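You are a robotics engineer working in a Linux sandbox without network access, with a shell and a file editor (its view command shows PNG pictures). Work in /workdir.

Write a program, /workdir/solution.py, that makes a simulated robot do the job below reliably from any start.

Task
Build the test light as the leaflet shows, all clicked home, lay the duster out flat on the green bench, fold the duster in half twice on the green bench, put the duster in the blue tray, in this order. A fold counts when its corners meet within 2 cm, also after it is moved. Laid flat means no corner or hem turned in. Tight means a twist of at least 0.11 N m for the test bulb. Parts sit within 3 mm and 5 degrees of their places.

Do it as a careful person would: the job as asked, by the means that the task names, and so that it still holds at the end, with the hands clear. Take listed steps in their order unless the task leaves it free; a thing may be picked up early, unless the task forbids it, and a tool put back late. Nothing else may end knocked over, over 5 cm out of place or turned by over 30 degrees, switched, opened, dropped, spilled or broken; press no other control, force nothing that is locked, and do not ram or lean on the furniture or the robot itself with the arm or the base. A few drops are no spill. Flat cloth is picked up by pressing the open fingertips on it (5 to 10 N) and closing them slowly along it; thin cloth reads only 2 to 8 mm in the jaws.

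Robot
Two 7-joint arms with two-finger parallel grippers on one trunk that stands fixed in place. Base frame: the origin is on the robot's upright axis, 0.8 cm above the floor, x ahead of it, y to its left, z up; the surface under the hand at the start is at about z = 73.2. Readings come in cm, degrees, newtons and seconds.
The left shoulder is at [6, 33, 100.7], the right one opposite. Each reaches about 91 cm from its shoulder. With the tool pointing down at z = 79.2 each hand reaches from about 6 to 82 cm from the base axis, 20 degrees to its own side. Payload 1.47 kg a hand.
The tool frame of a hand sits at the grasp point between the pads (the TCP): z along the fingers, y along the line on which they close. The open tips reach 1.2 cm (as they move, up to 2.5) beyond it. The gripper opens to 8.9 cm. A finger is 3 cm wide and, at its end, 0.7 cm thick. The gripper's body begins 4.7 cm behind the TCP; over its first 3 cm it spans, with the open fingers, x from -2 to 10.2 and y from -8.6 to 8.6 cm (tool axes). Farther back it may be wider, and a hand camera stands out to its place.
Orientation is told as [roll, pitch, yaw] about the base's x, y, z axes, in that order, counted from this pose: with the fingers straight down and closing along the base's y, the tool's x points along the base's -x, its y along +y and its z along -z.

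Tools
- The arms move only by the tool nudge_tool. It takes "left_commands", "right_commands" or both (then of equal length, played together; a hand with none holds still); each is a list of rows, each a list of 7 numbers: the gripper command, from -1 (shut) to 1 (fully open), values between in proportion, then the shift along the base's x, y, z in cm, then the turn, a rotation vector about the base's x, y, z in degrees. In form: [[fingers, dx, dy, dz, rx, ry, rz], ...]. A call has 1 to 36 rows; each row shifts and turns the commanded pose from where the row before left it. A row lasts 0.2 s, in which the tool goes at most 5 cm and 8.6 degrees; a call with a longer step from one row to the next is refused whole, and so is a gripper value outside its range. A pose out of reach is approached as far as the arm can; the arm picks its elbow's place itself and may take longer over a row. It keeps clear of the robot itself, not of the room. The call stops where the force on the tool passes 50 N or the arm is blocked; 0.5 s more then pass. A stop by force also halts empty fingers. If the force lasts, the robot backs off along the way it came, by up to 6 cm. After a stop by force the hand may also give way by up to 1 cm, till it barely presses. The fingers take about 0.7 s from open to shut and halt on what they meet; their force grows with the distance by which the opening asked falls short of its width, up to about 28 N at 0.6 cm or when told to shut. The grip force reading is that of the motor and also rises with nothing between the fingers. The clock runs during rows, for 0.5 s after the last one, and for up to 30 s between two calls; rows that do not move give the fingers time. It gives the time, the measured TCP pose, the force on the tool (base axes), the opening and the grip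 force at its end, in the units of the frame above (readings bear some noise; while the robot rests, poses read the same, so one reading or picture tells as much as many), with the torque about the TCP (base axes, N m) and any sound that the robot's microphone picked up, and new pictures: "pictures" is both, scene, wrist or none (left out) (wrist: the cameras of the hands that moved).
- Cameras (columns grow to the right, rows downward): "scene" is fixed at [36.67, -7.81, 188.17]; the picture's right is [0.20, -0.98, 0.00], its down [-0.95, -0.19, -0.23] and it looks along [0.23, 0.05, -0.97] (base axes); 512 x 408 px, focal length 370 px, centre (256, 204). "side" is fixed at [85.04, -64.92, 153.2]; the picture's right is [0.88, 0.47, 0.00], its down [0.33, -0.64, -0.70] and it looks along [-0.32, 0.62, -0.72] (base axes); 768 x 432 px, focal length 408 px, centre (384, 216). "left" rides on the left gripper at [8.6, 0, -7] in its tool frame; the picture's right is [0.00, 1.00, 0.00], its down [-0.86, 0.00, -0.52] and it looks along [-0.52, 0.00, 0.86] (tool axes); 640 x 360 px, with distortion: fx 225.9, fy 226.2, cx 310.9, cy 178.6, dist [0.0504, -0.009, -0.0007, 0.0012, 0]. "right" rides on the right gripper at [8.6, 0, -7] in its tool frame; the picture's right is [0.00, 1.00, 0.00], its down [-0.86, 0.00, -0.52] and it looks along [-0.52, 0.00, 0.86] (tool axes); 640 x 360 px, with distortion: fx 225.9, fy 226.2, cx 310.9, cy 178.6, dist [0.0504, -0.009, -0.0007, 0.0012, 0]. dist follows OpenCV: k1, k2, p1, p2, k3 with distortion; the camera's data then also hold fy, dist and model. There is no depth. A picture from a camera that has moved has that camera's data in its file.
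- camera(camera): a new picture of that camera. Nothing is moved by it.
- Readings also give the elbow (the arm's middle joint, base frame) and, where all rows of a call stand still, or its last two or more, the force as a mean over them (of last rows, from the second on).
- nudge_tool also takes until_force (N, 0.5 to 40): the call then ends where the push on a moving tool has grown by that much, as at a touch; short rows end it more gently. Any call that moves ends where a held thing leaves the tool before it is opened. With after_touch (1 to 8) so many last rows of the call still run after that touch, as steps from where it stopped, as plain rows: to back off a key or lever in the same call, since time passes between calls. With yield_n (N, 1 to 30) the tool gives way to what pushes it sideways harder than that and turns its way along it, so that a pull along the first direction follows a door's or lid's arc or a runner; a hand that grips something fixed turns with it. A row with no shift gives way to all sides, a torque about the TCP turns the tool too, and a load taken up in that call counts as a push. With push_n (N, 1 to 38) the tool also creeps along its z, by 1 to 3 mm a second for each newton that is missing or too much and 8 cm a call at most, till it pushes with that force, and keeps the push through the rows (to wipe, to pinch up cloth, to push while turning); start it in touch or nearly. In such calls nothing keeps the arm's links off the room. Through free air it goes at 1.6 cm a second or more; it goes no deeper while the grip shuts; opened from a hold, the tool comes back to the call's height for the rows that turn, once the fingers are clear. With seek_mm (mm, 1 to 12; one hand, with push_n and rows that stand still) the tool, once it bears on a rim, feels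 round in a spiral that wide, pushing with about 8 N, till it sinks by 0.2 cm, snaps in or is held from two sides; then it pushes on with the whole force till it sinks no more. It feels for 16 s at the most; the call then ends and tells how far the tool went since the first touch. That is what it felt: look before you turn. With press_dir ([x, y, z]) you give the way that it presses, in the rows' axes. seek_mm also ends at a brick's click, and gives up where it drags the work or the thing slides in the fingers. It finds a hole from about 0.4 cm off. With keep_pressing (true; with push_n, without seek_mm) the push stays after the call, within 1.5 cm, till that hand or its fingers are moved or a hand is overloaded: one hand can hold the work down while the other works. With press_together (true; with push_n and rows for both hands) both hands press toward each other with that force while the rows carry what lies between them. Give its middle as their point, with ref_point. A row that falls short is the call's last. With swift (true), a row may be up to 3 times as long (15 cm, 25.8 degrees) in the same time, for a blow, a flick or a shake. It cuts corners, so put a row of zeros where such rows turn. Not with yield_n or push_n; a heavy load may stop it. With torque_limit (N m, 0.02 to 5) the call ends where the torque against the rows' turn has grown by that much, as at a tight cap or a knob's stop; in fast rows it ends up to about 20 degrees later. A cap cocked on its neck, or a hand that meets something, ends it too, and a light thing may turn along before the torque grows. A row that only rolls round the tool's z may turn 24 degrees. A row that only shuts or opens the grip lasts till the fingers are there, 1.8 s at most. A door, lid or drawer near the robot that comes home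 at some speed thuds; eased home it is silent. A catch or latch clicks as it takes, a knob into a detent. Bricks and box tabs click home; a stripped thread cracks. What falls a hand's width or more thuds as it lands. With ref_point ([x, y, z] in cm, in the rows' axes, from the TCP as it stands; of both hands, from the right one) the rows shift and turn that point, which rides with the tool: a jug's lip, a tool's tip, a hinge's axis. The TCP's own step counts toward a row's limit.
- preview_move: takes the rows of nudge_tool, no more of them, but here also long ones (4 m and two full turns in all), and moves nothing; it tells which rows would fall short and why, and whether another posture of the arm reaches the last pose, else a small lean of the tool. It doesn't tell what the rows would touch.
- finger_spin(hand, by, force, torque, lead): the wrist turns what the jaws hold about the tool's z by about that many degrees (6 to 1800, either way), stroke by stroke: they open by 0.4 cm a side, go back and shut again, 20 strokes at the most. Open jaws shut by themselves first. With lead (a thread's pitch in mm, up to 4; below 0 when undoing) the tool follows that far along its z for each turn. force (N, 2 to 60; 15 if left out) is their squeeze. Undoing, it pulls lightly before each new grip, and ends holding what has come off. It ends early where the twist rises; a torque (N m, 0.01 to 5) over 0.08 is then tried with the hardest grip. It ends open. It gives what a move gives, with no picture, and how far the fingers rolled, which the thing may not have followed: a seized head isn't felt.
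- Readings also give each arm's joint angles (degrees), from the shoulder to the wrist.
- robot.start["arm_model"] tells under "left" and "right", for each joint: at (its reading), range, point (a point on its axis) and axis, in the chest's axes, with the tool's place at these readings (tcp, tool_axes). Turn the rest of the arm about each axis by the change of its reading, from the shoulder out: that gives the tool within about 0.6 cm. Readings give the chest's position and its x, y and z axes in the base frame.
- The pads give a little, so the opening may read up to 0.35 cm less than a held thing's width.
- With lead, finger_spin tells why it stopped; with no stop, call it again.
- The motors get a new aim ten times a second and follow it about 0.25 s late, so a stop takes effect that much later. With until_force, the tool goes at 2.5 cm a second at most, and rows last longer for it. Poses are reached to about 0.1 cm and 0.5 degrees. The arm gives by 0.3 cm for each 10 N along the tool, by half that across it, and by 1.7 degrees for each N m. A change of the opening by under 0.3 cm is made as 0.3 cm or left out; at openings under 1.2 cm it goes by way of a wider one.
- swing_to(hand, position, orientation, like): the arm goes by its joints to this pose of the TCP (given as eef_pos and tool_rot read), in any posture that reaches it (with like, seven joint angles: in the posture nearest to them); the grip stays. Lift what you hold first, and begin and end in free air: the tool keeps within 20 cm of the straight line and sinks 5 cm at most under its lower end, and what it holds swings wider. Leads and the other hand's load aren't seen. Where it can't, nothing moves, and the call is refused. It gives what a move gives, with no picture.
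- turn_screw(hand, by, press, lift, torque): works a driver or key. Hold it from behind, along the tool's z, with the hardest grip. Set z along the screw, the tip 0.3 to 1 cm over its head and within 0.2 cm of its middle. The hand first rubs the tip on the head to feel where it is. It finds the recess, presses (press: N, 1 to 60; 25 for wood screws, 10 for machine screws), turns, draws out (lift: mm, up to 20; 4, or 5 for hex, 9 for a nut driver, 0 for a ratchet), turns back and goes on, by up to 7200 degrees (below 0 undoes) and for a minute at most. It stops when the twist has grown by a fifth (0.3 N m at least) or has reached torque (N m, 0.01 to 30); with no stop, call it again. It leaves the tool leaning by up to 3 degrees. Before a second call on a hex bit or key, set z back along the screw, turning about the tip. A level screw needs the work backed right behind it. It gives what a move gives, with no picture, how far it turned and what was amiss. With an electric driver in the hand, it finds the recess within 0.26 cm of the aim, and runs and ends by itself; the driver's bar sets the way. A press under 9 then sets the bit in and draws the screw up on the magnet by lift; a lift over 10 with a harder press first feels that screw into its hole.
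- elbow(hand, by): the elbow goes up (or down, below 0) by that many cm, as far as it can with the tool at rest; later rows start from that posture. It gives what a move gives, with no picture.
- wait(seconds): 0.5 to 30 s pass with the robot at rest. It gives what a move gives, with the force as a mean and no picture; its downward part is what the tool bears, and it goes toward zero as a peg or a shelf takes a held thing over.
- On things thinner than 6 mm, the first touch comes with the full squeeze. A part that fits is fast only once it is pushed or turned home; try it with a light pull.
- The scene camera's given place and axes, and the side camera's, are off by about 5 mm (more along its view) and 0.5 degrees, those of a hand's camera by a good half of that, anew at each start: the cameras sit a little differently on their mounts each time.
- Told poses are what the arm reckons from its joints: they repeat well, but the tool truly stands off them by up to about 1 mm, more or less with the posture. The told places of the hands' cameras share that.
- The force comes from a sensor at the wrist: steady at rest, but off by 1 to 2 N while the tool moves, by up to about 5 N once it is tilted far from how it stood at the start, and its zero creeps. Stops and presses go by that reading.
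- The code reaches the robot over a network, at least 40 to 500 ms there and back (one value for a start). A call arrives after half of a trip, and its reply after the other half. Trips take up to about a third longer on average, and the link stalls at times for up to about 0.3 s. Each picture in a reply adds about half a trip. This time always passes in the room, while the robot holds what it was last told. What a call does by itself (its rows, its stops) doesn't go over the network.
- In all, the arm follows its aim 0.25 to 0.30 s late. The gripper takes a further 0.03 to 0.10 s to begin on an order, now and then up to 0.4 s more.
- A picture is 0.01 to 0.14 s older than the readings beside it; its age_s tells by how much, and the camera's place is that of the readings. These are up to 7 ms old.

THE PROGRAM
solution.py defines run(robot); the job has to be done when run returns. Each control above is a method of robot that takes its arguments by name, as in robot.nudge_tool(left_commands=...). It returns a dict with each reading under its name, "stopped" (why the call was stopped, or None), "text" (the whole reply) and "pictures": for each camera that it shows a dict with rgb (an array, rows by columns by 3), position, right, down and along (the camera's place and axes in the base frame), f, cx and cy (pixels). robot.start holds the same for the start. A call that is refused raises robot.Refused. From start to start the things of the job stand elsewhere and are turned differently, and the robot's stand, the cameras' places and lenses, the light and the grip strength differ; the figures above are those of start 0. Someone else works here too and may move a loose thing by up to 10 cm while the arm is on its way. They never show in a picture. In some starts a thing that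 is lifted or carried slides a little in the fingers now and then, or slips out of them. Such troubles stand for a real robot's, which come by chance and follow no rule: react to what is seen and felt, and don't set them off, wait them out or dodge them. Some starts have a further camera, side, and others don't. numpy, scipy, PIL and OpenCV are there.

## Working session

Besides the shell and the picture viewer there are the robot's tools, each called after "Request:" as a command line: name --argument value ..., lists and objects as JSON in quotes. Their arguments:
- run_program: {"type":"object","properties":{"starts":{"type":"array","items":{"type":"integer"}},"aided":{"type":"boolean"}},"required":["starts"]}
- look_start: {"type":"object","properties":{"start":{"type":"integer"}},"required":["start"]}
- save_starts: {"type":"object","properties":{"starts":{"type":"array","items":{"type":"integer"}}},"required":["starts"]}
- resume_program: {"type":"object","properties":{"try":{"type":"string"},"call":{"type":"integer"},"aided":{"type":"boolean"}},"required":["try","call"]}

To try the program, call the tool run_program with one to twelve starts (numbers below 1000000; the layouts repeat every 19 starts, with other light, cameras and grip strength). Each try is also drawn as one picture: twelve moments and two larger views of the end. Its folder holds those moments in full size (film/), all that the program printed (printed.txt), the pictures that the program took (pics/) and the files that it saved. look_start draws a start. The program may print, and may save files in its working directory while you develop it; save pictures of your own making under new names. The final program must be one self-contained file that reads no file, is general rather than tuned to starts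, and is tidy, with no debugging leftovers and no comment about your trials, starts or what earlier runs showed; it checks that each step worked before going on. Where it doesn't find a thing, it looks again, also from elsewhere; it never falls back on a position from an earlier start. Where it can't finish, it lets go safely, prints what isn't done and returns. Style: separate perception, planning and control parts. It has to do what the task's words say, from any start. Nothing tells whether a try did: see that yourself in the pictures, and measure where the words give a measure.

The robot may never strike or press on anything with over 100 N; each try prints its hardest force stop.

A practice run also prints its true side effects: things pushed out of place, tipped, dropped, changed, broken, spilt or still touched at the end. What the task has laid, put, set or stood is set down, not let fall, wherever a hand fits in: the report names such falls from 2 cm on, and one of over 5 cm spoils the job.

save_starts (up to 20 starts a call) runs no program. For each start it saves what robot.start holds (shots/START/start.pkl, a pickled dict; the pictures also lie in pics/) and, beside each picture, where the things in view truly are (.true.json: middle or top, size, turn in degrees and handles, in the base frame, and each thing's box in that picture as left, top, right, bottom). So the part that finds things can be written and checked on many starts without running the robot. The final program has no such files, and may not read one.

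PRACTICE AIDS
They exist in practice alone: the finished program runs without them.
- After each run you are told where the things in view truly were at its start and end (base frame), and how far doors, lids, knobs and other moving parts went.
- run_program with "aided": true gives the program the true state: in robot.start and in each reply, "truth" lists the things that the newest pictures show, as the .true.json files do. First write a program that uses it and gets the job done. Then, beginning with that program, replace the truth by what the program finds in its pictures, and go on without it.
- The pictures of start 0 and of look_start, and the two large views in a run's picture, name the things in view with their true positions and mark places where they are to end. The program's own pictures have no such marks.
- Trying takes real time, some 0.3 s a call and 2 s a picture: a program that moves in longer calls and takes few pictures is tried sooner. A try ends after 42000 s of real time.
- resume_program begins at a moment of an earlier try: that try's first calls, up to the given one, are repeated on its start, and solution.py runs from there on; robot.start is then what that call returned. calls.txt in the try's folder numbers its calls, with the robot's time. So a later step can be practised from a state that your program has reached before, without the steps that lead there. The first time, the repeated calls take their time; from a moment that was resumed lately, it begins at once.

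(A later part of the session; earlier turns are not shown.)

```bash
cd /workdir && cat dev/fake.py; cat > /tmp/t1.py <<'E'
import sys; sys.path.insert(0,'dev'); from fold0 import *
C,S=setup(10); d=pickle.load(open(glob.glob('runs/113*/c63.state')[0],'rb'))
for h,x in zip(C.hands,d['hands']): h.frame,h.mount,h.told_mount,h.is_calibrated,h.asked=x
S.low,S.high,S.clutter,S.tray=d['low'],d['high'],d['clutter'],d['tray']; S.poses={KIT[i]:P for i,P in d['poses'].items()}
print(S.low,S.high,S.tray[:2,3],bearing(S.tray[:3,0]))
c=plan_stow(S,C.hands,np.array([[-24,30.1],[-10,30.1]])); h=c.hand; sp=S.space()
P=c.poses[-8:]; J,ok=h.arm.solve(h.frame@P)
print(P[:,:3,3],[azimuth_and_lean(p) for p in P[-2:]],J[-1],sp.elbow_room(h,J),sp.clearance(P,3.6))
W=sp.ways_up(h,P[-1],J[-1],3.6,None); print(len(W))
for z in (0,3,6,10,15): print(sp.clearance([raised(P[-1],z)],3.6))
E
python /tmp/t1.py
```

```text
import sys; sys.path.insert(0,'dev'); from pv import *
class Fake:
    class Refused(Exception): pass
    def __init__(s,k):
        s.start=pickle.load(open(f'shots/{k}/start.pkl','rb')); s.r=dict(s.start,stopped=None,text=''); s.arm={h:Arm(s.start,h) for h in('left','right')}
    def setq(s,h,q):
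        T=s.arm[h].chain(q[None])[0][0]; s.r=dict(s.r); s.r[h+'_joint angles']=q; s.r[h+'_eef_pos']=T[:3,3]; s.r[h+'_tool_rot']=Rotation.from_matrix(T[:3,:3]@TOOL_DOWN).as_euler('xyz',degrees=True)
    def nudge_tool(s,**k):
        for h in s.arm:
            if h+'_commands' in k:
                q=np.array(s.r[h+'_joint angles']); T=s.arm[h].chain(q[None])[0][0]
                for r in k[h+'_commands']:
                    assert length(r[1:4])<=5 and length(r[4:])<=8.6,r
                    T=pose_of(T[:3,3]+r[1:4],turn(r[4:])@T[:3,:3]); Q,ok=s.arm[h].refine(q[None],T[None],8); q=Q[0]
                    if not ok[0]: print('    !! row infeasible',h,q.round(0))
                s.setq(h,q); s.r[h+'_gripper_width']=(r[0]+1)*4.44
        return s.r
    def swing_to(s,hand,position,orientation,like):
        T=pose_of(position,Rotation.from_euler('xyz',orientation,degrees=True).as_matrix()@TOOL_DOWN); s.setq(hand,s.arm[hand].refine(np.array([like]),T[None],8)[0][0]); return s.r
    def wait(s,seconds): return s.r
def world(k):
    R=Fake(k); L=Link(R); C=Workcell(L); T=shot_truth(k); F=true_frame(T)
    for h in C.hands: h.frame=F; h.is_calibrated=True; h.view=lambda:None
    S=C.scene=Scene.__new__(Scene); S.tray=None; S.low=np.array([-22,-60.]); S.high=np.array([47,68.]); S.fitted=[]
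    S.poses={p:true_pose(p,T,F) for p in KIT if TN[p] in T}
    c=apply(inverse(F),T['duster']['corners']); c=c.mean(0)+(c-c.mean(0))*.9; c=np.r_[at_height(c,0),at_height(c.mean(0)+(c-c.mean(0))*.6,6)]
    S.clutter=skin([np.r_[box((-20,-40,0),(11,-18.5,3.8)),box((-14,-40,0),(5,-24.5,6.6))],box((-13,45,0),(7,65,7)),slab(4.4,4.4,0,4)+[12.3,5.3,0],c,np.r_[box((24,-20,0),(34,26,7)),box((31,-20,7),(34,26,27))]],.9)
    if BULB in S.poses and tilt_of(S.poses[BULB])>40:
        tr=S.space([BULB]).tree; m=BULB.middle(S.poses[BULB]); S.poses[BULB]=max((BULB.resting(m,y,80) for y in range(0,360,5)),key=lambda P:min(np.sort(tr.query(apply(P,BULB.skin))[0])[:20].mean(),1)+np.random.rand()*.02)
    if k in (1,3,4,8,16,17): S.update(calibrated(k)[0][:7],(-30,-26),(24,32))
    return C,T,F
def walk(C,tag):
    B=Builder(C); S=C.scene; out=[]; t0=time.time()
    for h in (C.right,C.left): C.park(h)
    h=C.use(B.main); top=BOARD[1::2]; o=h.outward((0,0))
    for distance, roll, side, slant in ((29,-40,0,0),(28, 40, 180, 0.35), (17, 110, 90, 0.5), (17, 55, 180, 0.5), (17, 0, 0, 0),(17, -55, -90, 0.5), (17, -110, 180, 0.5)): C.look(h, top, distance, at_height(heading(o + side) * slant, 1), roll)
    for x,y in((-11,-9),(-11,15),(12,15),(12,-9)): C.look(h,slab(20, 30, 0, 1) + (x, y, 0),27)
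    for p in KIT:
        if p not in S.poses: S.poses[p]=p.seat; continue
        s=p.name.split()[-1][:4]+':'
        for i in range(6):
            m=p.middle(S.poses[p])
            t=time.time(); h,tr=next(((h,x) for h,x in B.options(p) if x is not None),(None,None)); t=time.time()-t
            if tr is None: s+='STUCK%s '%m.round(1); break
            if not isinstance(tr,Transfer): s+='drag '; S.poses[p]=shifted(S.poses[p],(tr[1]-tr[0])[:3,3]*.6); continue
            B.hand=C.use(h)
            for d in (UP,at_height(S.poses[p][:3,2],1),at_height(-S.poses[p][:3,2],1)): C.look(h,slab(*[p.size.max() + 1] * 2, -1, 1) + m,12.5+p.size.max()*.7,d)
            pick,place=tr.start@tr.grip,tr.goal@tr.grip; h.travel(S.space(),raised(pick,3.5),tr.opening); h.move(pick); h.fingers(tr.width); h.move(raised(pick,3.5))
            h.travel(S.space([p]),raised(place,p.seat_depth*tr.into_seat+1.5),load=apply(inverse(tr.grip),p.skin[::4])); h.move(place); h.fingers(tr.width+.9); h.move(raised(place,3.5)); S.poses[p]=tr.goal
            s+='%s%d>%d%s%s '%(h.side[0],180-tilt_of(pick)+.5,180-tilt_of(place)+.5,'' if tr.into_seat else '@%d,%d'%tuple(tr.goal[:2,3]),'(%.0fs)'%t if t>2 else '')
            if tr.into_seat: break
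        h=B.hand=C.use(B.main); S.poses[p]=TIGHT_BULB if p is BULB else p.seat
        if p is BULB:
            st=plan_stroke(S.space([p]),h,np.array([0,5.2,10.3])); s+='st%d/%d '%(len(st)*8,180-tilt_of(st[0])); h.travel(S.space(),globe_grip(np.array([0,5.2,10.5]),st[-1]),8)
        if p is not RING:
            P=plan_press(S.space([p],False),h,apply(S.poses[p],UP*p.size[2]),0); h.travel(S.space(),raised(P,2),0); h.move(P); h.move(raised(P,2.5))
            if tilt_of(P)<179: s+='p%d '%(180.5-tilt_of(P))
        out.append(s)
    print(tag,'%.0fs'%(time.time()-t0),*out,flush=True)
_r=Space.route
def route(self,hand,goal,opening,load,direct):
    try: return _r(self,hand,goal,opening,load,direct)
    except Mishap:
        q=hand.arm.solve(hand.frame @ goal[None])[0][0]
        print(hand.aim[:3,3],hand.read('joint angles').round(0),goal[:3,3],q.round(0),np.array([w[0][2,3] for w in self.ways_up(hand, hand.aim, hand.read("joint angles"), hand.opening, load)]),np.array([w[0][2,3] for w in self.ways_up(hand, goal, q, opening, load)]),self.clearance([raised(goal,z) for z in range(0,8)],opening,load)); raise
Space.route=route
def shuffle(C,seed):
    rng=np.random.default_rng(seed); S=C.scene; S.poses={}
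    for p in KIT:
        tr=S.space().tree
        while 1:
            xy=rng.uniform((-19,-21),(21,23)); P=p.resting(xy,rng.uniform(0,360),80 if p is BULB else rng.choice(p.tilts)); q=apply(P,p.skin)
            if support(q).max()==0 and min(tr.query(q+[0,0,z])[0].min() for z in(0,2,4,6))>.3 and min(length(xy-h.shoulder[:2]) for h in C.hands)<77: break
        S.poses[p]=P
if __name__=='__main__':
    import traceback
    for k in map(int,sys.argv[1:]):
        try:
            C=world(k%19)[0]
            if k>18: shuffle(C,k)
            walk(C,k)
        except (Mishap,Failure) as e: print(k,repr(e),[(f.name,f.lineno) for f in traceback.extract_tb(e.__traceback__)][1:],flush=True)
def from_state(k,path):
    R=Fake(k); c=Workcell(Link(R)); d=pickle.load(open(path,'rb'))
    for h,x in zip(c.hands,d['hands']): h.frame,h.mount,h.told_mount,_,_=x; h.is_calibrated=True; h.view=lambda:None
    S=c.scene=Scene.__new__(Scene); S.tray=d.get('tray'); S.low,S.high,S.clutter=d['low'],d['high'],d['clutter']; S.poses={KIT[i]:P for i,P in d['poses'].items()}; S.fitted=[KIT[i] for i in d['fitted']]; return c
[-22.5 -60. ] [50.  69.5] [-2.44 55.06] 89.99999999999999
[[ 4.94 55.06 15.78]
 [-0.7  55.06 11.48]
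 [-4.94 55.06  7.57]
 [-6.94 55.06  5.07]
 [-7.14 55.06  3.57]
 [-7.79 55.06  3.91]
 [-8.85 55.06  4.42]
 [-7.68 55.06 10.33]] [(np.float64(89.99999999999999), array([30., -0.])), (np.float64(89.99999999999999), array([21., -0.]))] [-18.74  11.81   3.5  133.54  26.71  17.04  41.89] [17.42 19.12 21.43 21.48 21.3  21.26 21.22 19.59] [1.14 1.14 1.14 1.14 0.38 0.39 0.47 1.14]
0
[1.14]
[1.14]
[1.14]
[1.14]
[1.14]
```

```bash
cd /workdir && cat dev/ed.py; python - <<'E'
import sys; sys.path.insert(0,'dev'); from ed import *
block('45','        inward, ways = at_height','    def can_swing','''        inward, ways = at_height(-heading(hand.outward(pose[:3, 3])), 0), []
        slants = [0 * inward, 0.3 * inward, -0.3 * inward, (0, -0.4, 0), 0.8 * inward]
        for rise in [0] + [level - pose[2, 3] for level in (9, 12, 15, 19, 23, 28) if level > pose[2, 3] + 1]:
            tops = np.array([shifted(pose, rise * (UP + slant)) for slant in slants])
            for top in tops[self.clearance(tops, opening, load) > 2]:
                postures = hand.arm.follow(joints, hand.frame @ np.array(hand.way(pose, top, 1.5)))
                if self.passable(hand, postures, opening, margin, load):
                    ways.append((top, postures[-1]))
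                    break
        return ways

''')
E
./build.sh dev/trace.py dev/x1.py dev/v.py; python /tmp/t1.py | tail -6 | head -1; grep -n "can_swing" src/45_space.py; for r in 071_start14 071_start3 074_start11; do echo $r; grep -B2 -A1 "no clear" runs/$r/log.txt | cut -c1-170 | head -12; done
```

```text
def sub(f,a,b,n=1):
    f='/workdir/src/'+f if not '/' in f else f
    import glob; f=glob.glob(f+'*')[0]
    s=open(f).read(); assert s.count(a)>=1,(f,a); open(f,'w').write(s.replace(a,b) if n==0 else s.replace(a,b,n))
def block(f,start,end,new):
    """replace from the line holding `start` up to (not including) the text `end` (None: end of file)"""
    import glob; f=glob.glob('/workdir/src/'+f+'*')[0]
    s=open(f).read(); i=s.index(start); j=len(s) if end is None else s.index(end,i+len(start)); open(f,'w').write(s[:i]+new+s[j:])
4
86:    def can_swing(self, hand, start, end, load):
106:            if direct and self.can_swing(hand, *stops, load):
109:            up, down = (next((end for end in ends if self.can_swing(hand, end, detour, load)), None) for ends in (ups, downs))
071_start14
1392  pinch #653 [('l', 0.53)]
1392  lay [ 1. -0.] [(97, 0)] c0.1
1458 PRINT #657 The duster: there is no clear way for the hand; looking again.
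1459 PRINT #658 The duster: there is no clear way for the hand; looking again.
1460 PRINT #659 The duster: there is no clear way for the hand; looking again.
1460 PRINT #659 The duster: there is no clear way for the hand; looking again.
1461 PRINT #659 The duster: there is no clear way for the hand; looking again.
1461 PRINT #659 The duster: there is no clear way for the hand; looking again.
1461 PRINT #659 The duster: there is no clear way for the hand; looking again.
1461 PRINT #659 The duster: there is no clear way for the hand; looking again.
1462 PRINT #659 The duster: there is no clear way for the hand; looking again.
1462 PRINT #659 The duster: there is no clear way for the hand; looking again.
071_start3
1586 look 3 #1018 f0 0.58 v156 0 a0.54 [-14.1  26.9] 
1604 look 3 #1030 f0 0.64 v158 0 a0.60 [-13.3  29.3] 
1626 PRINT #1042 The duster: there is no clear way for the hand; looking again.
1626 PRINT #1042 The duster: there is no clear way for the hand; looking again.
1626 PRINT #1042 The duster: there is no clear way for the hand; looking again.
1626 PRINT #1042 The duster: there is no clear way for the hand; looking again.
1626 PRINT #1042 The duster: there is no clear way for the hand; looking again.
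1627 PRINT #1042 The duster: there is no clear way for the hand; looking again.
1627 PRINT #1042 The duster: there is no clear way for the hand; looking again.
1627 PRINT #1042 The duster: there is no clear way for the hand; looking again.
1627 PRINT #1042 The duster: there is no clear way for the hand; looking again.
1627 PRINT #1042 The duster: there is no clear way for the hand; looking again.
074_start11
 473   pinch[0.67] #188 al -5.0 -5.0 -3.5 -5.9 ac -4.3 -5.0 -6.7 -4.1 z 0.2 0.3 0.2 1.0
 509   down #189 al -5.8 -4.8 -2.8 -6.3 ac -3.3 -5.4 -7.2 -4.4 z 0.8 0.7 0.8 0.8
 540 PRINT #195 The duster: there is no clear way for the hand; looking again.
 546 look 11 #201 f2 5.00 v42 0 a0.77 [-1.8 55.3] [ 2.3 10.2] [13.7 13.6] [[-5.6, -5.5, -4.4, -6.5], [-2.7, -5.0, -7.6, -3.5]]
```

```bash
cd /workdir && cat > /tmp/t2.py <<'E'
import sys; sys.path.insert(0,'dev'); from lib import *
for f in sorted(glob.glob('runs/%s*/v/*.pkl'%sys.argv[1]))[int(sys.argv[2]):]:
    d=pickle.load(open(f,'rb')); C=apply(inverse(d['frame']),d['truth']['duster']['own_corners']); print(d['call'],C.round(1).tolist())
E
python /tmp/t2.py 113 5; echo; python /tmp/t2.py 110 -2; cat dev/v110.py; cat dev/shots.py; cat src/10_models.py | grep -nE "NIP|OVERHANG|RELEASE|HEM_RUN|PRESS_HEIGHT|TURN_OP|TUG_OP|def tips_at|def tip_reach" -A1 | head -40
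```

```text
35 [[-24.1, 17.7, -0.1], [3.0, 17.8, 0.2], [3.6, 17.1, 0.1], [-23.8, 17.4, -0.4]]
39 [[-24.1, 17.7, -0.1], [3.0, 17.8, 0.2], [3.6, 17.1, 0.1], [-23.8, 17.4, -0.4]]
42 [[-22.4, 17.6, 2.6], [3.4, 17.8, 0.2], [4.0, 17.1, 0.1], [-22.7, 17.8, 1.8]]
45 [[-14.6, 17.7, 12.3], [-0.1, 17.8, 0.2], [0.5, 17.2, 0.1], [-15.9, 17.5, 11.6]]
51 [[0.5, 17.0, 1.6], [0.3, 17.7, 0.2], [0.6, 17.1, 0.1], [-0.4, 16.9, 1.7]]
54 [[0.5, 17.0, 1.6], [0.3, 17.7, 0.2], [0.6, 17.1, 0.1], [-0.4, 16.9, 1.7]]
63 [[-23.7, 23.3, 1.2], [-23.0, 23.5, 0.3], [-23.4, 23.2, 0.0], [-23.7, 24.3, 1.3]]
66 [[-23.7, 23.3, 1.2], [-23.0, 23.5, 0.3], [-23.4, 23.2, 0.0], [-23.7, 24.3, 1.3]]
69 [[-23.7, 23.3, 1.2], [-23.0, 23.5, 0.3], [-23.4, 23.2, 0.0], [-23.7, 24.3, 1.3]]
72 [[-23.7, 23.3, 1.2], [-23.0, 23.5, 0.3], [-23.4, 23.2, 0.0], [-23.7, 24.3, 1.3]]
75 [[-23.7, 23.3, 1.2], [-23.0, 23.5, 0.3], [-23.4, 23.2, 0.0], [-23.7, 24.3, 1.3]]
79 [[-23.7, 23.3, 1.2], [-23.0, 23.5, 0.3], [-23.4, 23.2, 0.0], [-23.7, 24.3, 1.3]]
82 [[-21.2, 23.3, 3.1], [-21.7, 23.6, 2.1], [-22.2, 23.6, 1.8], [-20.9, 24.3, 3.4]]

27 [[3.3, 31.5, 0.2], [3.3, 31.3, 0.8], [3.0, 31.5, 1.0], [3.4, 31.2, 0.1]]
34 [[3.3, 31.5, 0.2], [3.3, 31.3, 0.8], [3.0, 31.5, 1.0], [3.4, 31.2, 0.1]]
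def exp(robot):
    f=begin(robot,'101_start10/c12'); d=_l(f); f.lay=Lay((f.hand,),None,None,0,0); h=f.hand; team=Team(h)
    drag(f,d.middle,np.array([-22.5-1.65-d.corners()[0,:,0].mean(),24-d.middle[1]]))
    K,make,x=scoop1(f,6.0); c=[*(K[1].mean(0)-[6,0]),1]
    team.move(make(x+2,5,0,0),make(9,9.5,0,0),make(14,10.5,-10,0),make(19,8.5,-20,0),make(23,5,-22,0),step=1.8); pairs(f,'five')
    team.move(make(25,2.5,-22,0),make(25.2,.8,-22,0),step=1.2); sshot(f,'down',c); hshot(f,'down'); pairs(f,'down')
    x=25.2; glide(team,[(x,.8,-22,0),(x,1.1,-22,1.3),(x,1.3,-22,2),(x,1.7,-22,3),(x,2.1,-22,4)],make); pairs(f,'open'); hshot(f,'open')
    team.move(make(x+1,4,-18,4),make(x+1,8,-10,4),step=1.5); pairs(f,'up'); sshot(f,'up',c)
    f.folds.append(heading(180)); f.last_seen=K[1].mean(0)-[7,0]; _l(f)
import sys,glob,cv2,numpy as np,os,re
pat=sys.argv[2] if len(sys.argv)>2 else '.'; rows=[]
for a in sys.argv[1].split(','):
  for r in sorted(glob.glob(f'/workdir/runs/{a}*')):
    fs=[f for f in sorted(glob.glob(r+'/shot*.png')) if re.search(pat,os.path.basename(f))]+sorted(glob.glob(r+'/top*.png'))[-1:]
    ims=[cv2.imread(f) for f in fs]; ims=[m if len(m)==200 else cv2.resize(m,(200,200),interpolation=cv2.INTER_AREA) for m in ims]; row=[]
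    for m in ims:
        if sum(x.shape[1] for x in row)+m.shape[1]>1850: rows.append(np.hstack(row)); row=[]
        row.append(m)
    if row: rows.append(np.hstack(row))
w=max(r.shape[1] for r in rows); cv2.imwrite('/workdir/m.png',np.vstack([np.pad(r,((0,0),(0,w-r.shape[1]),(0,0))) for r in rows]))
16:TUG_OPENING, TURN_OPENING, NIP_OPENING, RELEASE_OPENING = 1.5, 7.5, 3.2, 3.6
17:NIP_DEPTH, NIP_INSET = 1.2, 1.6  # How far from the hem and from the side a corner is pinched.
18:OVERHANG = 1.7  # How far a hem juts over the bench's front edge to be scooped up.
19:HEM_RUN = 3.0  # How far the hands have gone when the lower hem of the hanging duster comes to rest.
20:PRESS_HEIGHT = 0.4  # From here the fingertips feel their way down onto the cloth.
21-TRAY_SIDE, TRAY_HEIGHT, TRAY_FLOOR = 20.0, 2.8, 0.4
--
27:def tip_reach(opening):
28-    """How far the fingertips stand beyond the TCP."""
--
32:def tips_at(point, rotation, opening=0.0):
33-    """The tool pose that puts the fingertips at a point."""
```

```bash
cd /workdir && cat b.sh; grep -n "def sshot" -A8 dev/*.py | head -24; grep -n "def hshot" -A3 dev/*.py | head; ls runs | tail -3; sed -n 138,142p runs/113*/calls.txt
```

```text
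./build.sh dev/trace.py dev/x1.py dev/y.py dev/edge.py dev/scoop.py dev/v.py
dev/edge.py:6:def sshot(f,tag,c,cams=('side','scene')):
dev/edge.py-7-    L=f.cell.link; F=f.hand.frame; ims=[]
dev/edge.py-8-    for cam in cams:
dev/edge.py-9-        p=L.call('camera',camera=cam)['pictures'][cam]; v=View(p,inverse(F)@View.told_pose(p)); n=int(34*v.focal[0]/length(v.eye-c))
dev/edge.py-10-        ims.append(cv2.resize(cv2.getRectSubPix(v.rgb[...,::-1].copy(),(n,n),tuple(v.project(np.array(c,float)))),(200,200),interpolation=cv2.INTER_AREA if n>200 else cv2.INTER_CUBIC))
dev/edge.py-11-    cv2.imwrite('shot%03d_%s.png'%(_N[0],tag),np.hstack(ims)); tl(f,tag)
dev/edge.py-12-def hshot(f,tag):
dev/edge.py-13-    ims=[cv2.resize(h.view().rgb[60:360,110:510,::-1],(267,200),interpolation=cv2.INTER_AREA) for h in f.lay.hands]
dev/edge.py-14-    cv2.imwrite('shot%03d_%s.png'%(_N[0],tag),np.hstack(ims))
dev/edge.py:12:def hshot(f,tag):
dev/edge.py-13-    ims=[cv2.resize(h.view().rgb[60:360,110:510,::-1],(267,200),interpolation=cv2.INTER_AREA) for h in f.lay.hands]
dev/edge.py-14-    cv2.imwrite('shot%03d_%s.png'%(_N[0],tag),np.hstack(ims))
111_start10
112_start10
113_start10
138 283.8 s nudge_tool
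139 285.2 s wait
140 285.6 s camera
141 290.7 s swing_to
142 292.1 s nudge_tool
```

```bash
cd /workdir && cat > dev/steps.py <<'E'
def both(h,tag,c):
    L=h.link; p=L.call('camera',camera='side')['pictures']['side']; v=View(p,inverse(h.frame)@View.told_pose(p)); n=int(24*v.focal[0]/length(v.eye-c))
    a=cv2.resize(cv2.getRectSubPix(v.rgb[...,::-1].copy(),(n,n),tuple(v.project(np.array(c,float)))),(200,200),interpolation=cv2.INTER_CUBIC)
    cv2.imwrite('shot%03d_%s.png'%(_N[0],tag),np.hstack([a,cv2.resize(h.view().rgb[20:320,110:510,::-1],(267,200),interpolation=cv2.INTER_AREA)]))
def land(f,carry,offset):
    top=len(Carry.SCOOP)+3; h=carry.hand
    P,W=shifted(carry.poses[top:],at_height(offset,0)),carry.openings[top:]
    for i,(p,w) in enumerate(zip(P,W)):
        h.glide([p],[w],1.3); C=corners(h.frame); log('  st',i,h.pose[:3,3].round(1),C[:,[0,2]].round(1).tolist())
        if i in SHOTS: both(h,'s%d'%i,[*(carry.hem+offset),2])
    STOP2[0]=1
STOP2=[0]; SHOTS=(1,2,3,4,5,6)
Folder.land=land
E
cat > dev/v.py <<'E'
LIMIT[0]=600; RESUME={10:'113_start10/c35'}; STOP=2
E
./build.sh dev/trace.py dev/x1.py dev/steps.py dev/v.py
```

```text
(no output)
```

Request:
resume_program --try "113_start10" --call 140 --aided true

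```text
start 10: the program ran to its end; ended at 339 s after 40 calls; force stops 0; side effects: none; picture: runs/114_start10/film.png
truly, at the start (base frame, cm): skirt ring middle [42.9, -14.4, 73.9], turned -165.0 degrees; bulb holder middle [73.3, -5.7, 75.0], turned 55.0 degrees; test bulb middle [46.6, 0.5, 75.0], turned 160.0 degrees; switch module middle [69.5, -13.2, 74.2], turned 115.0 degrees; fuse bridge middle [62.4, 3.1, 73.7], turned 36.0 degrees; pilot neon middle [49.5, -9.0, 73.7], turned 156.0 degrees; probe terminal middle [60.5, -23.7, 73.7], turned 92.0 degrees; duster middle [54.9, 20.9, 74.7], its own corners [[49.1, 29.4, 73.1], [50.1, 19.6, 73.2], [55.7, 14.1, 75.4], [60.2, 25.5, 73.1]], 30% lying open; green bench top [65.2, -29.4, 73.0], turned -98.0 degrees; blue tray top [61.2, 45.5, 73.4], turned -98.0 degrees; solder reel middle [50.1, -39.3, 77.4], turned -98.0 degrees; folded beige shorts middle [46.5, -41.3, 75.4], turned -97.0 degrees; folded beige shorts middle [44.5, -42.5, 73.8], turned -100.0 degrees; leaflet middle [89.4, -8.0, 86.3], turned -93.0 degrees; red tape middle [42.4, -46.7, 77.2], turned -98.0 degrees; dish middle [67.5, -47.9, 74.1], turned -98.0 degrees
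truly, at the end (base frame, cm): skirt ring middle [42.9, -14.4, 73.9], turned -165.0 degrees; bulb holder middle [73.3, -5.7, 75.0], turned 55.0 degrees; test bulb middle [47.5, -0.3, 75.0], turned -90.0 degrees; switch module middle [69.5, -13.2, 74.2], turned 115.0 degrees; fuse bridge middle [63.0, 1.5, 73.7], turned 1.0 degrees; pilot neon middle [49.5, -9.0, 73.7], turned 156.0 degrees; probe terminal middle [60.5, -23.7, 73.7], turned 92.0 degrees; duster middle [53.1, 15.1, 73.4], its own corners [[58.7, 7.6, 74.4], [58.6, 8.4, 73.2], [58.8, 7.8, 73.1], [57.7, 7.8, 74.5]], 26% lying open; green bench top [65.2, -29.4, 73.0], turned -98.0 degrees; red tape middle [42.4, -46.7, 77.2], turned -98.0 degrees; folded beige shorts middle [46.5, -41.3, 75.4], turned -97.0 degrees; solder reel middle [50.1, -39.3, 77.4], turned -98.0 degrees; blue tray middle [61.2, 45.5, 74.4], turned -98.0 degrees; folded beige shorts middle [44.5, -42.5, 73.8], turned -100.0 degrees; dish middle [67.5, -47.9, 74.1], turned -98.0 degrees; grey shorts middle [45.4, -83.5, 76.4], its own corners (two of the hem, then the upper outer ends) [[41.1, -81.8, 73.2], [40.1, -94.8, 73.2], [50.4, -96.2, 73.6], [55.1, -81.9, 73.3]], the middle of its top edge [46.4, -91.3, 73.2], 18% lying open
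```

```bash
cd /workdir && ./lg.sh 114 12; python dev/shots.py 114
```

```text
look 10 #3 f1 0.95 v1 1 a1.00 -10.1 24.  13.6 13.1 27.9 27.8 -6.4 -6.1 -6.8 -6.7 13.9 -13.1 -13.8 13.7 oh1.4/1.3
 scoop #9 left 0.2 y24 z 2.3 1.4
 end x-1 2.4 -0.6 1.6 0.2
 st 0 -6.4 23.8 11.1 -5.0 9.2 0.1 0.2 0.7 0.1 -5.8 8.5
 st 1 -2.1 23.8 7.2 -0.9 5.1 0.1 0.2 0.7 0.1 -1.9 4.8
 st 2 -0.3 23.8 4.7 0.2 3.2 0.2 0.2 0.7 0.1 -0.6 2.7
 st 3 -0. 23.8 3.2 0.6 2.1 0.5 0.2 0.7 0.1 -0.3 1.7
 st 4  0.6 23.8 3.5 0.7 1.6 0.5 0.2 0.7 0.1 -0.3 1.4
 st 5  1.6 23.8 4.  0.7 1.4 0.5 0.2 0.7 0.1 -0.3 1.5
 st 6  0.6 23.8 9.9 0.7 1.4 0.5 0.2 0.7 0.1 -0.3 1.5
look 10 #36 f2 1.78 v11 1 a1.01 -6. 23.7 14. 13.9 13.6 13.4 -6.7 -6.0 -6.5 -6.7 -6.7 -6.5 -6.8 -5.7
```

View /workdir/m.png

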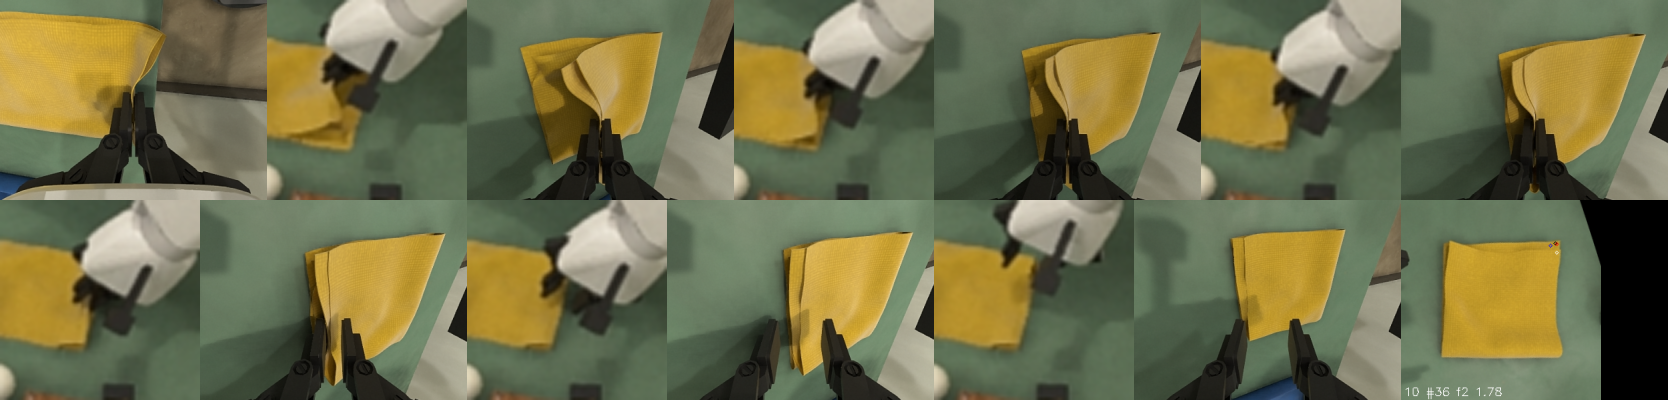

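```bash
cd /workdir && cat > dev/v.py <<'E'
LIMIT[0]=600; RESUME={10:'113_start10/c35'}; STOP=2; SHOTS=()
Carry.landing=staticmethod(lambda lean:[(8.3, 8.8, 0.8 * lean, 0), (4.6, 5, lean, 0), (3.2, 3, lean, 0), (2.6, 2.2, lean, 0), (1.4, 2.2, lean, 1.3),
                (-1.2, 1.6, lean, RELEASE_OPENING), (-0.5, 7, 0.7 * lean, RELEASE_OPENING)])
E
./build.sh dev/trace.py dev/x1.py dev/steps.py dev/v.py
```

```text
(no output)
```

Request:
resume_program --try "113_start10" --call 140 --aided true

```text
start 10: the program ran to its end; ended at 332 s after 28 calls; force stops 0; side effects: none; picture: runs/115_start10/film.png
truly, at the start (base frame, cm): skirt ring middle [42.9, -14.4, 73.9], turned -165.0 degrees; bulb holder middle [73.3, -5.7, 75.0], turned 55.0 degrees; test bulb middle [46.6, 0.5, 75.0], turned 160.0 degrees; switch module middle [69.5, -13.2, 74.2], turned 115.0 degrees; fuse bridge middle [62.4, 3.1, 73.7], turned 36.0 degrees; pilot neon middle [49.5, -9.0, 73.7], turned 156.0 degrees; probe terminal middle [60.5, -23.7, 73.7], turned 92.0 degrees; duster middle [54.9, 20.9, 74.7], its own corners [[49.1, 29.4, 73.1], [50.1, 19.6, 73.2], [55.7, 14.1, 75.4], [60.2, 25.5, 73.1]], 30% lying open; green bench top [65.2, -29.4, 73.0], turned -98.0 degrees; blue tray top [61.2, 45.5, 73.4], turned -98.0 degrees; solder reel middle [50.1, -39.3, 77.4], turned -98.0 degrees; folded beige shorts middle [46.5, -41.3, 75.4], turned -97.0 degrees; folded beige shorts middle [44.5, -42.5, 73.8], turned -100.0 degrees; leaflet middle [89.4, -8.0, 86.3], turned -93.0 degrees; red tape middle [42.4, -46.7, 77.2], turned -98.0 degrees; dish middle [67.5, -47.9, 74.1], turned -98.0 degrees
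truly, at the end (base frame, cm): skirt ring middle [42.9, -14.4, 73.9], turned -165.0 degrees; bulb holder middle [73.3, -5.7, 75.0], turned 55.0 degrees; test bulb middle [47.5, -0.3, 75.0], turned -90.0 degrees; switch module middle [69.5, -13.2, 74.2], turned 115.0 degrees; fuse bridge middle [63.0, 1.5, 73.7], turned 1.0 degrees; pilot neon middle [49.5, -9.0, 73.7], turned 156.0 degrees; probe terminal middle [60.5, -23.7, 73.7], turned 92.0 degrees; duster middle [53.0, 15.2, 73.4], its own corners [[58.6, 7.8, 74.5], [58.5, 8.6, 73.2], [58.9, 7.9, 73.1], [57.6, 7.9, 74.6]], 26% lying open; green bench top [65.2, -29.4, 73.0], turned -98.0 degrees; blue tray top [61.2, 45.5, 73.4], turned -98.0 degrees; red tape middle [42.4, -46.7, 77.2], turned -98.0 degrees; folded beige shorts middle [46.5, -41.3, 75.4], turned -97.0 degrees; solder reel middle [50.1, -39.3, 77.4], turned -98.0 degrees; blue tray middle [61.2, 45.5, 74.4], turned -98.0 degrees; folded beige shorts middle [44.5, -42.5, 73.8], turned -100.0 degrees; dish middle [67.5, -47.9, 74.1], turned -98.0 degrees
```

```bash
cd /workdir && ./lg.sh $(ls runs | tail -1) 12
```

```text
look 10 #3 f1 0.95 v1 1 a1.00 -10.2 24.  13.5 13.1 28. 27.8 -6.4 -6.1 -6.9 -6.8 13.9 -13.2 -13.8 13.6 oh1.4/1.3
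 scoop #9 left 0.2 y24 z 2.3 1.5
 end x-1 2.5 -0.4 1.8 0.2
 st 0 -6.4 24. 11.1 -5.0 9.4 0.2 0.2 0.8 0.1 -6.1 9.0
 st 1 -2.4 23.9 7.3 -1.0 5.1 0.2 0.2 0.8 0.1 -2.4 5.2
 st 2 -1.1 23.9 5.2 -0.3 3.5 0.2 0.2 0.8 0.1 -1.4 3.5
 st 3 -0.4 23.9 4.4 -0.1 3.0 0.3 0.2 0.8 0.1 -0.8 2.7
 st 4  0.2 23.9 4.7 0.4 1.7 0.3 0.2 0.8 0.1 -0.5 1.3
 st 5  1.7 23.8 4.7 0.5 1.5 0.3 0.2 0.8 0.1 -0.5 1.6
 st 6  0.6 23.9 10.  0.5 1.5 0.3 0.2 0.8 0.1 -0.5 1.6
look 10 #24 f2 1.98 v5 1 a1.00 -6.1 23.8 14. 13.9 13.4 13.4 -6.6 -5.9 -6.5 -6.7 -6.6 -6.4 -6.9 -5.6
```

```bash
cd /workdir && cat dev/scoop.py; ./lg.sh 110 12 200
```

```text
def pad_pose(point,along,inward,lean,roll,w):
    """tool pose with the outer finger's tip middle at point"""
    R=turn(at_height(heading(bearing(along)-90)*lean,0))@attitude(bearing(-inward),inward*roll); y=R[:,1]*np.sign(R[:2,1]@along)
    return tips_at(point+y*w/2,R,w)
def glide(team,specs,make):
    """specs: rows (x,z,lean,w); one robot row each"""
    prev=[h.aim for h in team.hands]; rows=[]
    for s in specs:
        now=make(*s); rows.append([h.row(a,b,s[3]) for h,a,b in zip(team.hands,prev,now)]); prev=now
    for h,p in zip(team.hands,prev): h.commanded=h.frame@p
    return team.play(rows)
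def near(f,tag,hem):
    C=corners(f.hand.frame); C=C[np.sort(np.argsort(C[:,0])[:2])]; log('  ',tag,'x',*(C[:,0]-hem[0,0]).round(1),'z',*C[:,2].round(1),*[h.opening for h in f.cell.hands if h.opening<3])
def maker(K,rolls,insets=(1.5,1.9)):
    along,left=unit((K[1]-K[0]).sum(0)),unit((K[:,0]-K[:,1]).sum(0))
    return lambda x,z,lean,w:[pad_pose(at_height(c+i*inw+x*along,z),along,inw,lean,r,w) for c,i,inw,r in zip(K[0],insets,(-left,left),rolls)]
def scoop(f,K,make,e=0.7,depth=1.9,rise=3.2,lean=20,shots=False):
    team=Team(*f.cell.hands); x=e+(depth+.1)*np.tan(np.radians(lean)); top=rise-depth
    team.move(make(-.8,2,lean,8.8),make(-.8,-depth,lean,8.8),opening=8.8,step=2); team.move(make(x,-depth,lean,8.8),step=.7); near(f,'push',K[0])
    team.move(make(x,top,lean,8.8),step=.8); near(f,'rise',K[0]); shots and hshot(f,'rise')
    glide(team,list(np.linspace((x,top,lean,8.8),(x+1.5,top,lean/2,1.3),8)[1:])+[(x+2,top,lean/2,0)]*2,make); near(f,'shut',K[0]); shots and hshot(f,'shut')
    return team
def flip(f,team,K,make,x0,grip=2.0):
    L=27.2
    team.move(make(x0+2,5,0,0),make(9,9.5,0,0),make(14,10.5,0,0),step=1.8); near(f,'apex',K[0]); hshot(f,'apex')
    team.move(make(19,8.5,-10,0),make(L-grip-3.2,4,-25,0),make(L-grip-1.2,1.7,-35,0),step=1.8); tl(f,'down'); hshot(f,'down')
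    x=L-grip-1.2; glide(team,[(x,1.7,-35,1.3),(x+.6,1.9,-35,2),(x+1.5,2.1,-35,2.5),(x+2.5,2.3,-35,2.5),(x+4,2.6,-35,2.5),(x+6,4,-35,2.5),(x+7,7,-30,2.5)],make); tl(f,'open')
    f.folds.append(heading(180)); f.last_seen=K[1].mean(0)-[7,0]
NAT=lambda h:np.interp(h,[0,.5,1,2,3,4],[0,.07,.23,.8,1.5,2.3])
def flat_trial(f,ids,e,k,H=2.5,psi=0,inset=1.3,w=8,lean0=4,lean1=25,slide=(1.6,-1.0),shot=False):
    h=f.hand; team=Team(h); a=heading(psi); inw=heading(psi-90); C=corners(h.frame)[ids]; c=C[np.argmin(C[:,:2]@a),:2]
    make=lambda x,z,lean,w:[pad_pose(at_height(c+inset*inw+x*a,z),a,inw,lean,0,w)]
    def st(x,z):
        C=corners(h.frame)[ids]; return ' '.join('%.1f,%.1f'%((p[:2]-c)@a-x,p[2]-z) for p in C)
    out=['e%.1f k%.1f H%.1f p%d'%(e,k,H,psi),st(0,0)]
    if h.pose[2,3]>12: h.travel(f.scene.space(),make(-.8,4,lean0,w)[0],w)
    team.move(make(-1.2,3,lean0,w),make(-.8,.25,lean0,w),opening=w,step=2.5)
    team.play([[h.row(np.eye(4),pose_of(at_height(s*a,0)))] for s in [0]*4+[(e+.8)/3]*3],push=2)
    z0=(h.pose-make(e,0,lean0,w)[0])[2,3]; out+=['z0 %.2f'%z0,st(e,0)]
    hs=np.linspace(0,H,7)[1:]; x=e+k*NAT(H)
    glide(team,[(e+k*NAT(z),z+z0,lean0+(lean1-lean0)*max(z-.8,0)/(H-.8),w) for z in hs],make); out.append(st(x,H))
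    glide(team,[(x+slide[0]*s,H+slide[1]*s*s,lean1,w) for s in (.25,.5,.75,1)],make); out.append(st(x+slide[0],H+slide[1])); shot and hshot(f,'in')
    log(' | '.join(out)); team.move(make(-2,H+slide[1],lean1,w),make(-2,3,lean0,w),step=2)
def top(f,tag,c,half=11,h=None):
    v=(h or f.hand).view(); k=100/half; c=np.array(c)
    im=v.sample(v.rgb,at_height(grid(c-half,c+half-1/k,1/k),.3))[::-1,::-1,::-1].copy(); cv2.imwrite('shot%03d_%s.png'%(_N[0],tag),im)
def pairs(f,tag):
    C=corners(f.hand.frame); log(' ',tag,'#%d'%_N[0],'x',*(C[:,0]-C[0,0]).round(1),'y',*(C[:,1]-C[0,1]).round(1),'z',*C[:,2].round(1),'at',*C[0,:2].round(1),'gap %.2f'%gaps(f.hand.frame)[-1],f.hand.opening)
def scoop1(f,inset,side=-1,e=.7,depth=2.0,rise=3.3,lean=20):
    d=_l(f); K=d.corners(); h=f.hand; team=Team(h); along,left=unit((K[1]-K[0]).sum(0)),unit((K[:,0]-K[:,1]).sum(0))
    make=lambda x,z,lean,w,y=0:[pad_pose(at_height(K[0,0]+(y-inset)*left+x*along,z),along,-side*left,lean,0,w)]
    x=e+(depth+.1)*np.tan(np.radians(lean)); tp=rise-depth; log('hem',K[0].round(1).tolist())
    h.travel(f.scene.space(),make(-.8,5,lean,8.8)[0],8.8)
    team.move(make(-.8,-depth,lean,8.8),step=2); team.move(make(x,-depth,lean,8.8),step=.7); near(f,'push',K[0])
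    team.move(make(x,tp,lean,8.8),step=.8); near(f,'rise',K[0]); hshot(f,'rise')
    glide(team,list(np.linspace((x,tp,lean,8.8),(x+1.5,tp,lean/2,1.3),8)[1:])+[(x+2,tp,lean/2,0)]*2,make); near(f,'shut',K[0]); hshot(f,'shut')
    return K,make,x+2
look 10 #12 f1 0.51 v2 1 a0.99 -10.5 24.2 13.4 13.4 27.4 27.8 -6.5 -6.2 -6.5 -6.5 13.9 -13.5 -13.4 13.9
hem -24.0 30.1 -23.4 16.9
 push x -0.0 -0.1 z 0.2 -0.1 1.33
 rise x -0.0 -0.2 z 1.1 1.0 1.33
 shut x 2.4 1.8 z 2.9 2.6 0.2 1.33
 five #21 x 0.0 -1.9 -2.7 0.1 y 0.0 -0.8 -0.1 -0.1 z 0.2 5.3 5.8 0.1 at 3.3 31.3 gap 6.36 0.2
 down #24 x 3.3 3.2 2.8 3.4 y 31.3 30.9 31.3 31.2 z 0.2 1.5 1.7 0.1 0.2 1.33
 down #25 x 0.0 -0.1 -0.5 0.0 y 0.0 -0.4 -0.1 -0.1 z 0.2 1.5 1.7 0.1 at 3.3 31.3 gap 1.68 0.2
 open #26 x 0.0 0.0 -0.3 0.0 y 0.0 -0.2 -0.0 -0.3 z 0.2 0.8 1.0 0.1 at 3.3 31.5 gap 0.99 3.98
 up #28 x 0.0 0.0 -0.3 0.0 y 0.0 -0.2 -0.0 -0.3 z 0.2 0.8 1.0 0.1 at 3.3 31.5 gap 0.99 3.98
 up #30 x 3.3 3.3 3.0 3.4 y 31.5 31.3 31.5 31.2 z 0.2 0.8 1.0 0.1 3.98 1.33
look 10 #34 f2 0.99 v7 1 a1.02 -3.1 24.4 13.9 14.1 13.4 13.7 -6.6 -6.4 -6.5 -6.3 7.0 7.0 6.7 7.0
```

```bash
cd /workdir && cat > dev/v.py <<'E'
LIMIT[0]=600; RESUME={10:'113_start10/c35'}; STOP=2; SHOTS=()
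def plan_second_fold(scene, hands, ends):
    back = unit(ends[0] - ends[1])
    return easiest(plan_carry(scene, hands, hands, ends, [(5.4 - pull / 2, 5), (8.5 - pull, 10), (13.7 - pull, 10.5)], [],
                              [(at_height(ends[1] + pull * back, 0), back, 0)], pull ** 2 / 30) for pull in (0,))
E
./build.sh dev/trace.py dev/x1.py dev/steps.py dev/v.py
```

```text
(no output)
```

Request:
resume_program --try "113_start10" --call 140 --aided true

```text
start 10: the program ran to its end; ended at 332 s after 28 calls; force stops 0; side effects: none; picture: runs/116_start10/film.png
truly, at the start (base frame, cm): skirt ring middle [42.9, -14.4, 73.9], turned -165.0 degrees; bulb holder middle [73.3, -5.7, 75.0], turned 55.0 degrees; test bulb middle [46.6, 0.5, 75.0], turned 160.0 degrees; switch module middle [69.5, -13.2, 74.2], turned 115.0 degrees; fuse bridge middle [62.4, 3.1, 73.7], turned 36.0 degrees; pilot neon middle [49.5, -9.0, 73.7], turned 156.0 degrees; probe terminal middle [60.5, -23.7, 73.7], turned 92.0 degrees; duster middle [54.9, 20.9, 74.7], its own corners [[49.1, 29.4, 73.1], [50.1, 19.6, 73.2], [55.7, 14.1, 75.4], [60.2, 25.5, 73.1]], 30% lying open; green bench top [65.2, -29.4, 73.0], turned -98.0 degrees; blue tray top [61.2, 45.5, 73.4], turned -98.0 degrees; solder reel middle [50.1, -39.3, 77.4], turned -98.0 degrees; folded beige shorts middle [46.5, -41.3, 75.4], turned -97.0 degrees; folded beige shorts middle [44.5, -42.5, 73.8], turned -100.0 degrees; leaflet middle [89.4, -8.0, 86.3], turned -93.0 degrees; red tape middle [42.4, -46.7, 77.2], turned -98.0 degrees; dish middle [67.5, -47.9, 74.1], turned -98.0 degrees
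truly, at the end (base frame, cm): skirt ring middle [42.9, -14.4, 73.9], turned -165.0 degrees; bulb holder middle [73.3, -5.7, 75.0], turned 55.0 degrees; test bulb middle [47.5, -0.3, 75.0], turned -90.0 degrees; switch module middle [69.5, -13.2, 74.2], turned 115.0 degrees; fuse bridge middle [63.0, 1.5, 73.7], turned 1.0 degrees; pilot neon middle [49.5, -9.0, 73.7], turned 156.0 degrees; probe terminal middle [60.5, -23.7, 73.7], turned 92.0 degrees; duster middle [56.4, 14.5, 73.4], its own corners [[61.9, 7.0, 74.6], [61.7, 7.8, 73.2], [61.9, 7.2, 73.1], [60.9, 7.1, 74.7]], 25% lying open; green bench top [65.2, -29.4, 73.0], turned -98.0 degrees; blue tray top [61.2, 45.5, 73.4], turned -98.0 degrees; red tape middle [42.4, -46.7, 77.2], turned -98.0 degrees; blue tray middle [61.2, 45.5, 74.4], turned -98.0 degrees; folded beige shorts middle [46.5, -41.3, 75.4], turned -97.0 degrees; solder reel middle [50.1, -39.3, 77.4], turned -98.0 degrees; folded beige shorts middle [44.5, -42.5, 73.8], turned -100.0 degrees; dish middle [67.5, -47.9, 74.1], turned -98.0 degrees
```

```bash
cd /workdir && ./lg.sh $(ls runs | tail -1) 12
```

```text
look 10 #3 f1 0.95 v1 1 a1.00 -10.2 24.1 13.5 13.2 28. 27.8 -6.4 -6.2 -6.9 -6.8 13.9 -13.2 -13.8 13.6 oh1.4/1.3
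 scoop #9 left 0.23 y24 z 2.5 1.8
 end x4 0.8 -0.7 -0.1 0.0
 st 0 -3.4 23.6 11.2 -2.3 9.5 3.3 0.2 3.9 0.1 -3.5 9.2
 st 1  0.8 23.6 7.3 1.8 5.6 3.3 0.2 3.9 0.1 0.7 5.4
 st 2  2.9 23.6 4.7 3.2 3.6 3.5 0.2 3.9 0.1 2.6 3.0
 st 3  3. 23.7 3.3 3.7 2.3 3.7 0.2 3.9 0.1 2.9 1.9
 st 4  3.6 23.6 3.5 3.9 1.6 3.6 0.2 3.9 0.1 2.9 1.5
 st 5  4.6 23.6 4.  3.9 1.6 3.6 0.2 3.9 0.1 2.9 1.7
 st 6  3.6 23.6 9.9 3.9 1.6 3.6 0.2 3.9 0.1 2.9 1.7
look 10 #24 f2 1.89 v5 1 a1.02 -2.6 23.7 13.9 14.  13.6 13.4 -6.6 -5.9 -6.4 -6.7 -6.7 -6.4 -6.7 -5.7
```

```bash
cd /workdir && cat >> dev/steps.py <<'E'
def big(h,tag): cv2.imwrite('shot%03d_%s.png'%(_N[0],tag),cv2.resize(h.view().rgb[70:290,200:460,::-1],(355,300),interpolation=cv2.INTER_CUBIC))
_gl=Hand.glide
def gl(h,P,W,step):
    if step>1 or not STEPWISE: return _gl(h,P,W,step)
    big(h,'pre')
    P=list(P); W=list(W); P.insert(2,h.way(P[1],P[2],9,2)[0]); W.insert(2,(W[1]+W[2])/2); P.insert(1,h.way(P[0],P[1],9,2)[0]); W.insert(1,W[0])
    for i,(p,w) in enumerate(zip(P,W)):
        _gl(h,[p],[w],1.001); C=corners(h.frame); log('  sc',i,w,h.opening,C[C[:,0]<-10][:,[0,2]].round(1).tolist()); big(h,'c%d'%i)
Hand.glide=gl; STEPWISE=0
E
cat > dev/v.py <<'E'
LIMIT[0]=600; RESUME={10:'113_start10/c35'}; STOP=2; SHOTS=(); STEPWISE=1
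E
cat > dev/tile.py <<'E'
import sys,glob,cv2,numpy as np
ims=[cv2.imread(f) for f in sorted(glob.glob(sys.argv[1]))]; n=int(sys.argv[2]) if len(sys.argv)>2 else 4
h,w=ims[0].shape[:2]; ims=[cv2.resize(m,(w,h)) for m in ims]; ims+=[0*ims[0]]*(-len(ims)%n)
cv2.imwrite('/workdir/m.png',np.vstack([np.hstack(ims[i:i+n]) for i in range(0,len(ims),n)]))
E
./build.sh dev/trace.py dev/x1.py dev/steps.py dev/v.py
```

```text
(no output)
```

Request:
resume_program --try "113_start10" --call 140 --aided true

```text
start 10: the program ran to its end; ended at 343 s after 41 calls; force stops 0; side effects: none; picture: runs/117_start10/film.png
truly, at the start (base frame, cm): skirt ring middle [42.9, -14.4, 73.9], turned -165.0 degrees; bulb holder middle [73.3, -5.7, 75.0], turned 55.0 degrees; test bulb middle [46.6, 0.5, 75.0], turned 160.0 degrees; switch module middle [69.5, -13.2, 74.2], turned 115.0 degrees; fuse bridge middle [62.4, 3.1, 73.7], turned 36.0 degrees; pilot neon middle [49.5, -9.0, 73.7], turned 156.0 degrees; probe terminal middle [60.5, -23.7, 73.7], turned 92.0 degrees; duster middle [54.9, 20.9, 74.7], its own corners [[49.1, 29.4, 73.1], [50.1, 19.6, 73.2], [55.7, 14.1, 75.4], [60.2, 25.5, 73.1]], 30% lying open; green bench top [65.2, -29.4, 73.0], turned -98.0 degrees; blue tray top [61.2, 45.5, 73.4], turned -98.0 degrees; solder reel middle [50.1, -39.3, 77.4], turned -98.0 degrees; folded beige shorts middle [46.5, -41.3, 75.4], turned -97.0 degrees; folded beige shorts middle [44.5, -42.5, 73.8], turned -100.0 degrees; leaflet middle [89.4, -8.0, 86.3], turned -93.0 degrees; red tape middle [42.4, -46.7, 77.2], turned -98.0 degrees; dish middle [67.5, -47.9, 74.1], turned -98.0 degrees
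truly, at the end (base frame, cm): skirt ring middle [42.9, -14.4, 73.9], turned -165.0 degrees; bulb holder middle [73.3, -5.7, 75.0], turned 55.0 degrees; test bulb middle [47.5, -0.3, 75.0], turned -90.0 degrees; switch module middle [69.5, -13.2, 74.2], turned 115.0 degrees; fuse bridge middle [63.0, 1.5, 73.7], turned 1.0 degrees; pilot neon middle [49.5, -9.0, 73.7], turned 156.0 degrees; probe terminal middle [60.5, -23.7, 73.7], turned 92.0 degrees; duster middle [53.2, 15.0, 73.4], its own corners [[58.9, 7.7, 74.5], [58.7, 8.3, 73.2], [58.9, 7.7, 73.1], [58.0, 7.8, 74.7]], 25% lying open; green bench top [65.2, -29.4, 73.0], turned -98.0 degrees; blue tray top [61.2, 45.5, 73.4], turned -98.0 degrees; red tape middle [42.4, -46.7, 77.2], turned -98.0 degrees; folded beige shorts middle [46.5, -41.3, 75.4], turned -97.0 degrees; solder reel middle [50.1, -39.3, 77.4], turned -98.0 degrees; blue tray middle [61.2, 45.5, 74.4], turned -98.0 degrees; folded beige shorts middle [44.5, -42.5, 73.8], turned -100.0 degrees; dish middle [67.5, -47.9, 74.1], turned -98.0 degrees
```

```bash
cd /workdir && R=$(ls runs | tail -1); ./lg.sh $R 20; python dev/tile.py "runs/$R/shot*_[pc]*.png"
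```

```text
look 10 #3 f1 0.95 v1 1 a1.00 -10.2 24.  13.5 13.1 28. 27.8 -6.4 -6.1 -6.9 -6.8 13.9 -13.2 -13.8 13.6 oh1.4/1.3
 sc 0 8.8 8.89 -23.9 -0.2 -23.8 -0.3
 sc 1 8.8 8.89 -24.0 0.0 -23.9 -0.1
 sc 2 8.8 8.89 -24.0 0.4 -23.9 0.1
 sc 3 5.050000000000001 4.99 -24.0 0.9 -23.7 0.7
 sc 4 1.3 1.29 -23.2 2.5 -23.2 2.0
 sc 5 0.0 0.2 -22.6 2.3 -22.8 1.6
 sc 6 0.0 0.2 -22.5 2.4 -22.7 1.6
 end x-1 2.5 -0.6 1.8 0.1
 st 0 -6.4 23.8 11.1 -5.1 9.3 0.2 0.2 0.9 0.1 -6.4 9.4
 st 1 -2.1 23.7 7.2 -0.9 5.2 0.2 0.2 0.9 0.1 -2.3 5.5
 st 2 -0.1 23.8 4.7 0.0 3.5 0.3 0.2 0.9 0.1 -0.5 3.2
 st 3  0.1 23.8 3.3 0.6 2.2 0.6 0.2 0.9 0.1 -0.1 2.0
 st 4  0.7 23.8 3.6 0.8 1.7 0.6 0.2 0.9 0.1 -0.1 1.6
 st 5  1.8 23.7 4.1 0.9 1.5 0.6 0.2 0.9 0.1 -0.1 1.7
 st 6  0.7 23.7 10.  0.9 1.5 0.6 0.2 0.9 0.1 -0.1 1.7
look 10 #37 f2 1.84 v12 1 a1.01 -5.9 23.7 14. 13.9 13.6 13.5 -6.6 -6.0 -6.6 -6.6 -6.7 -6.4 -6.7 -5.8
```

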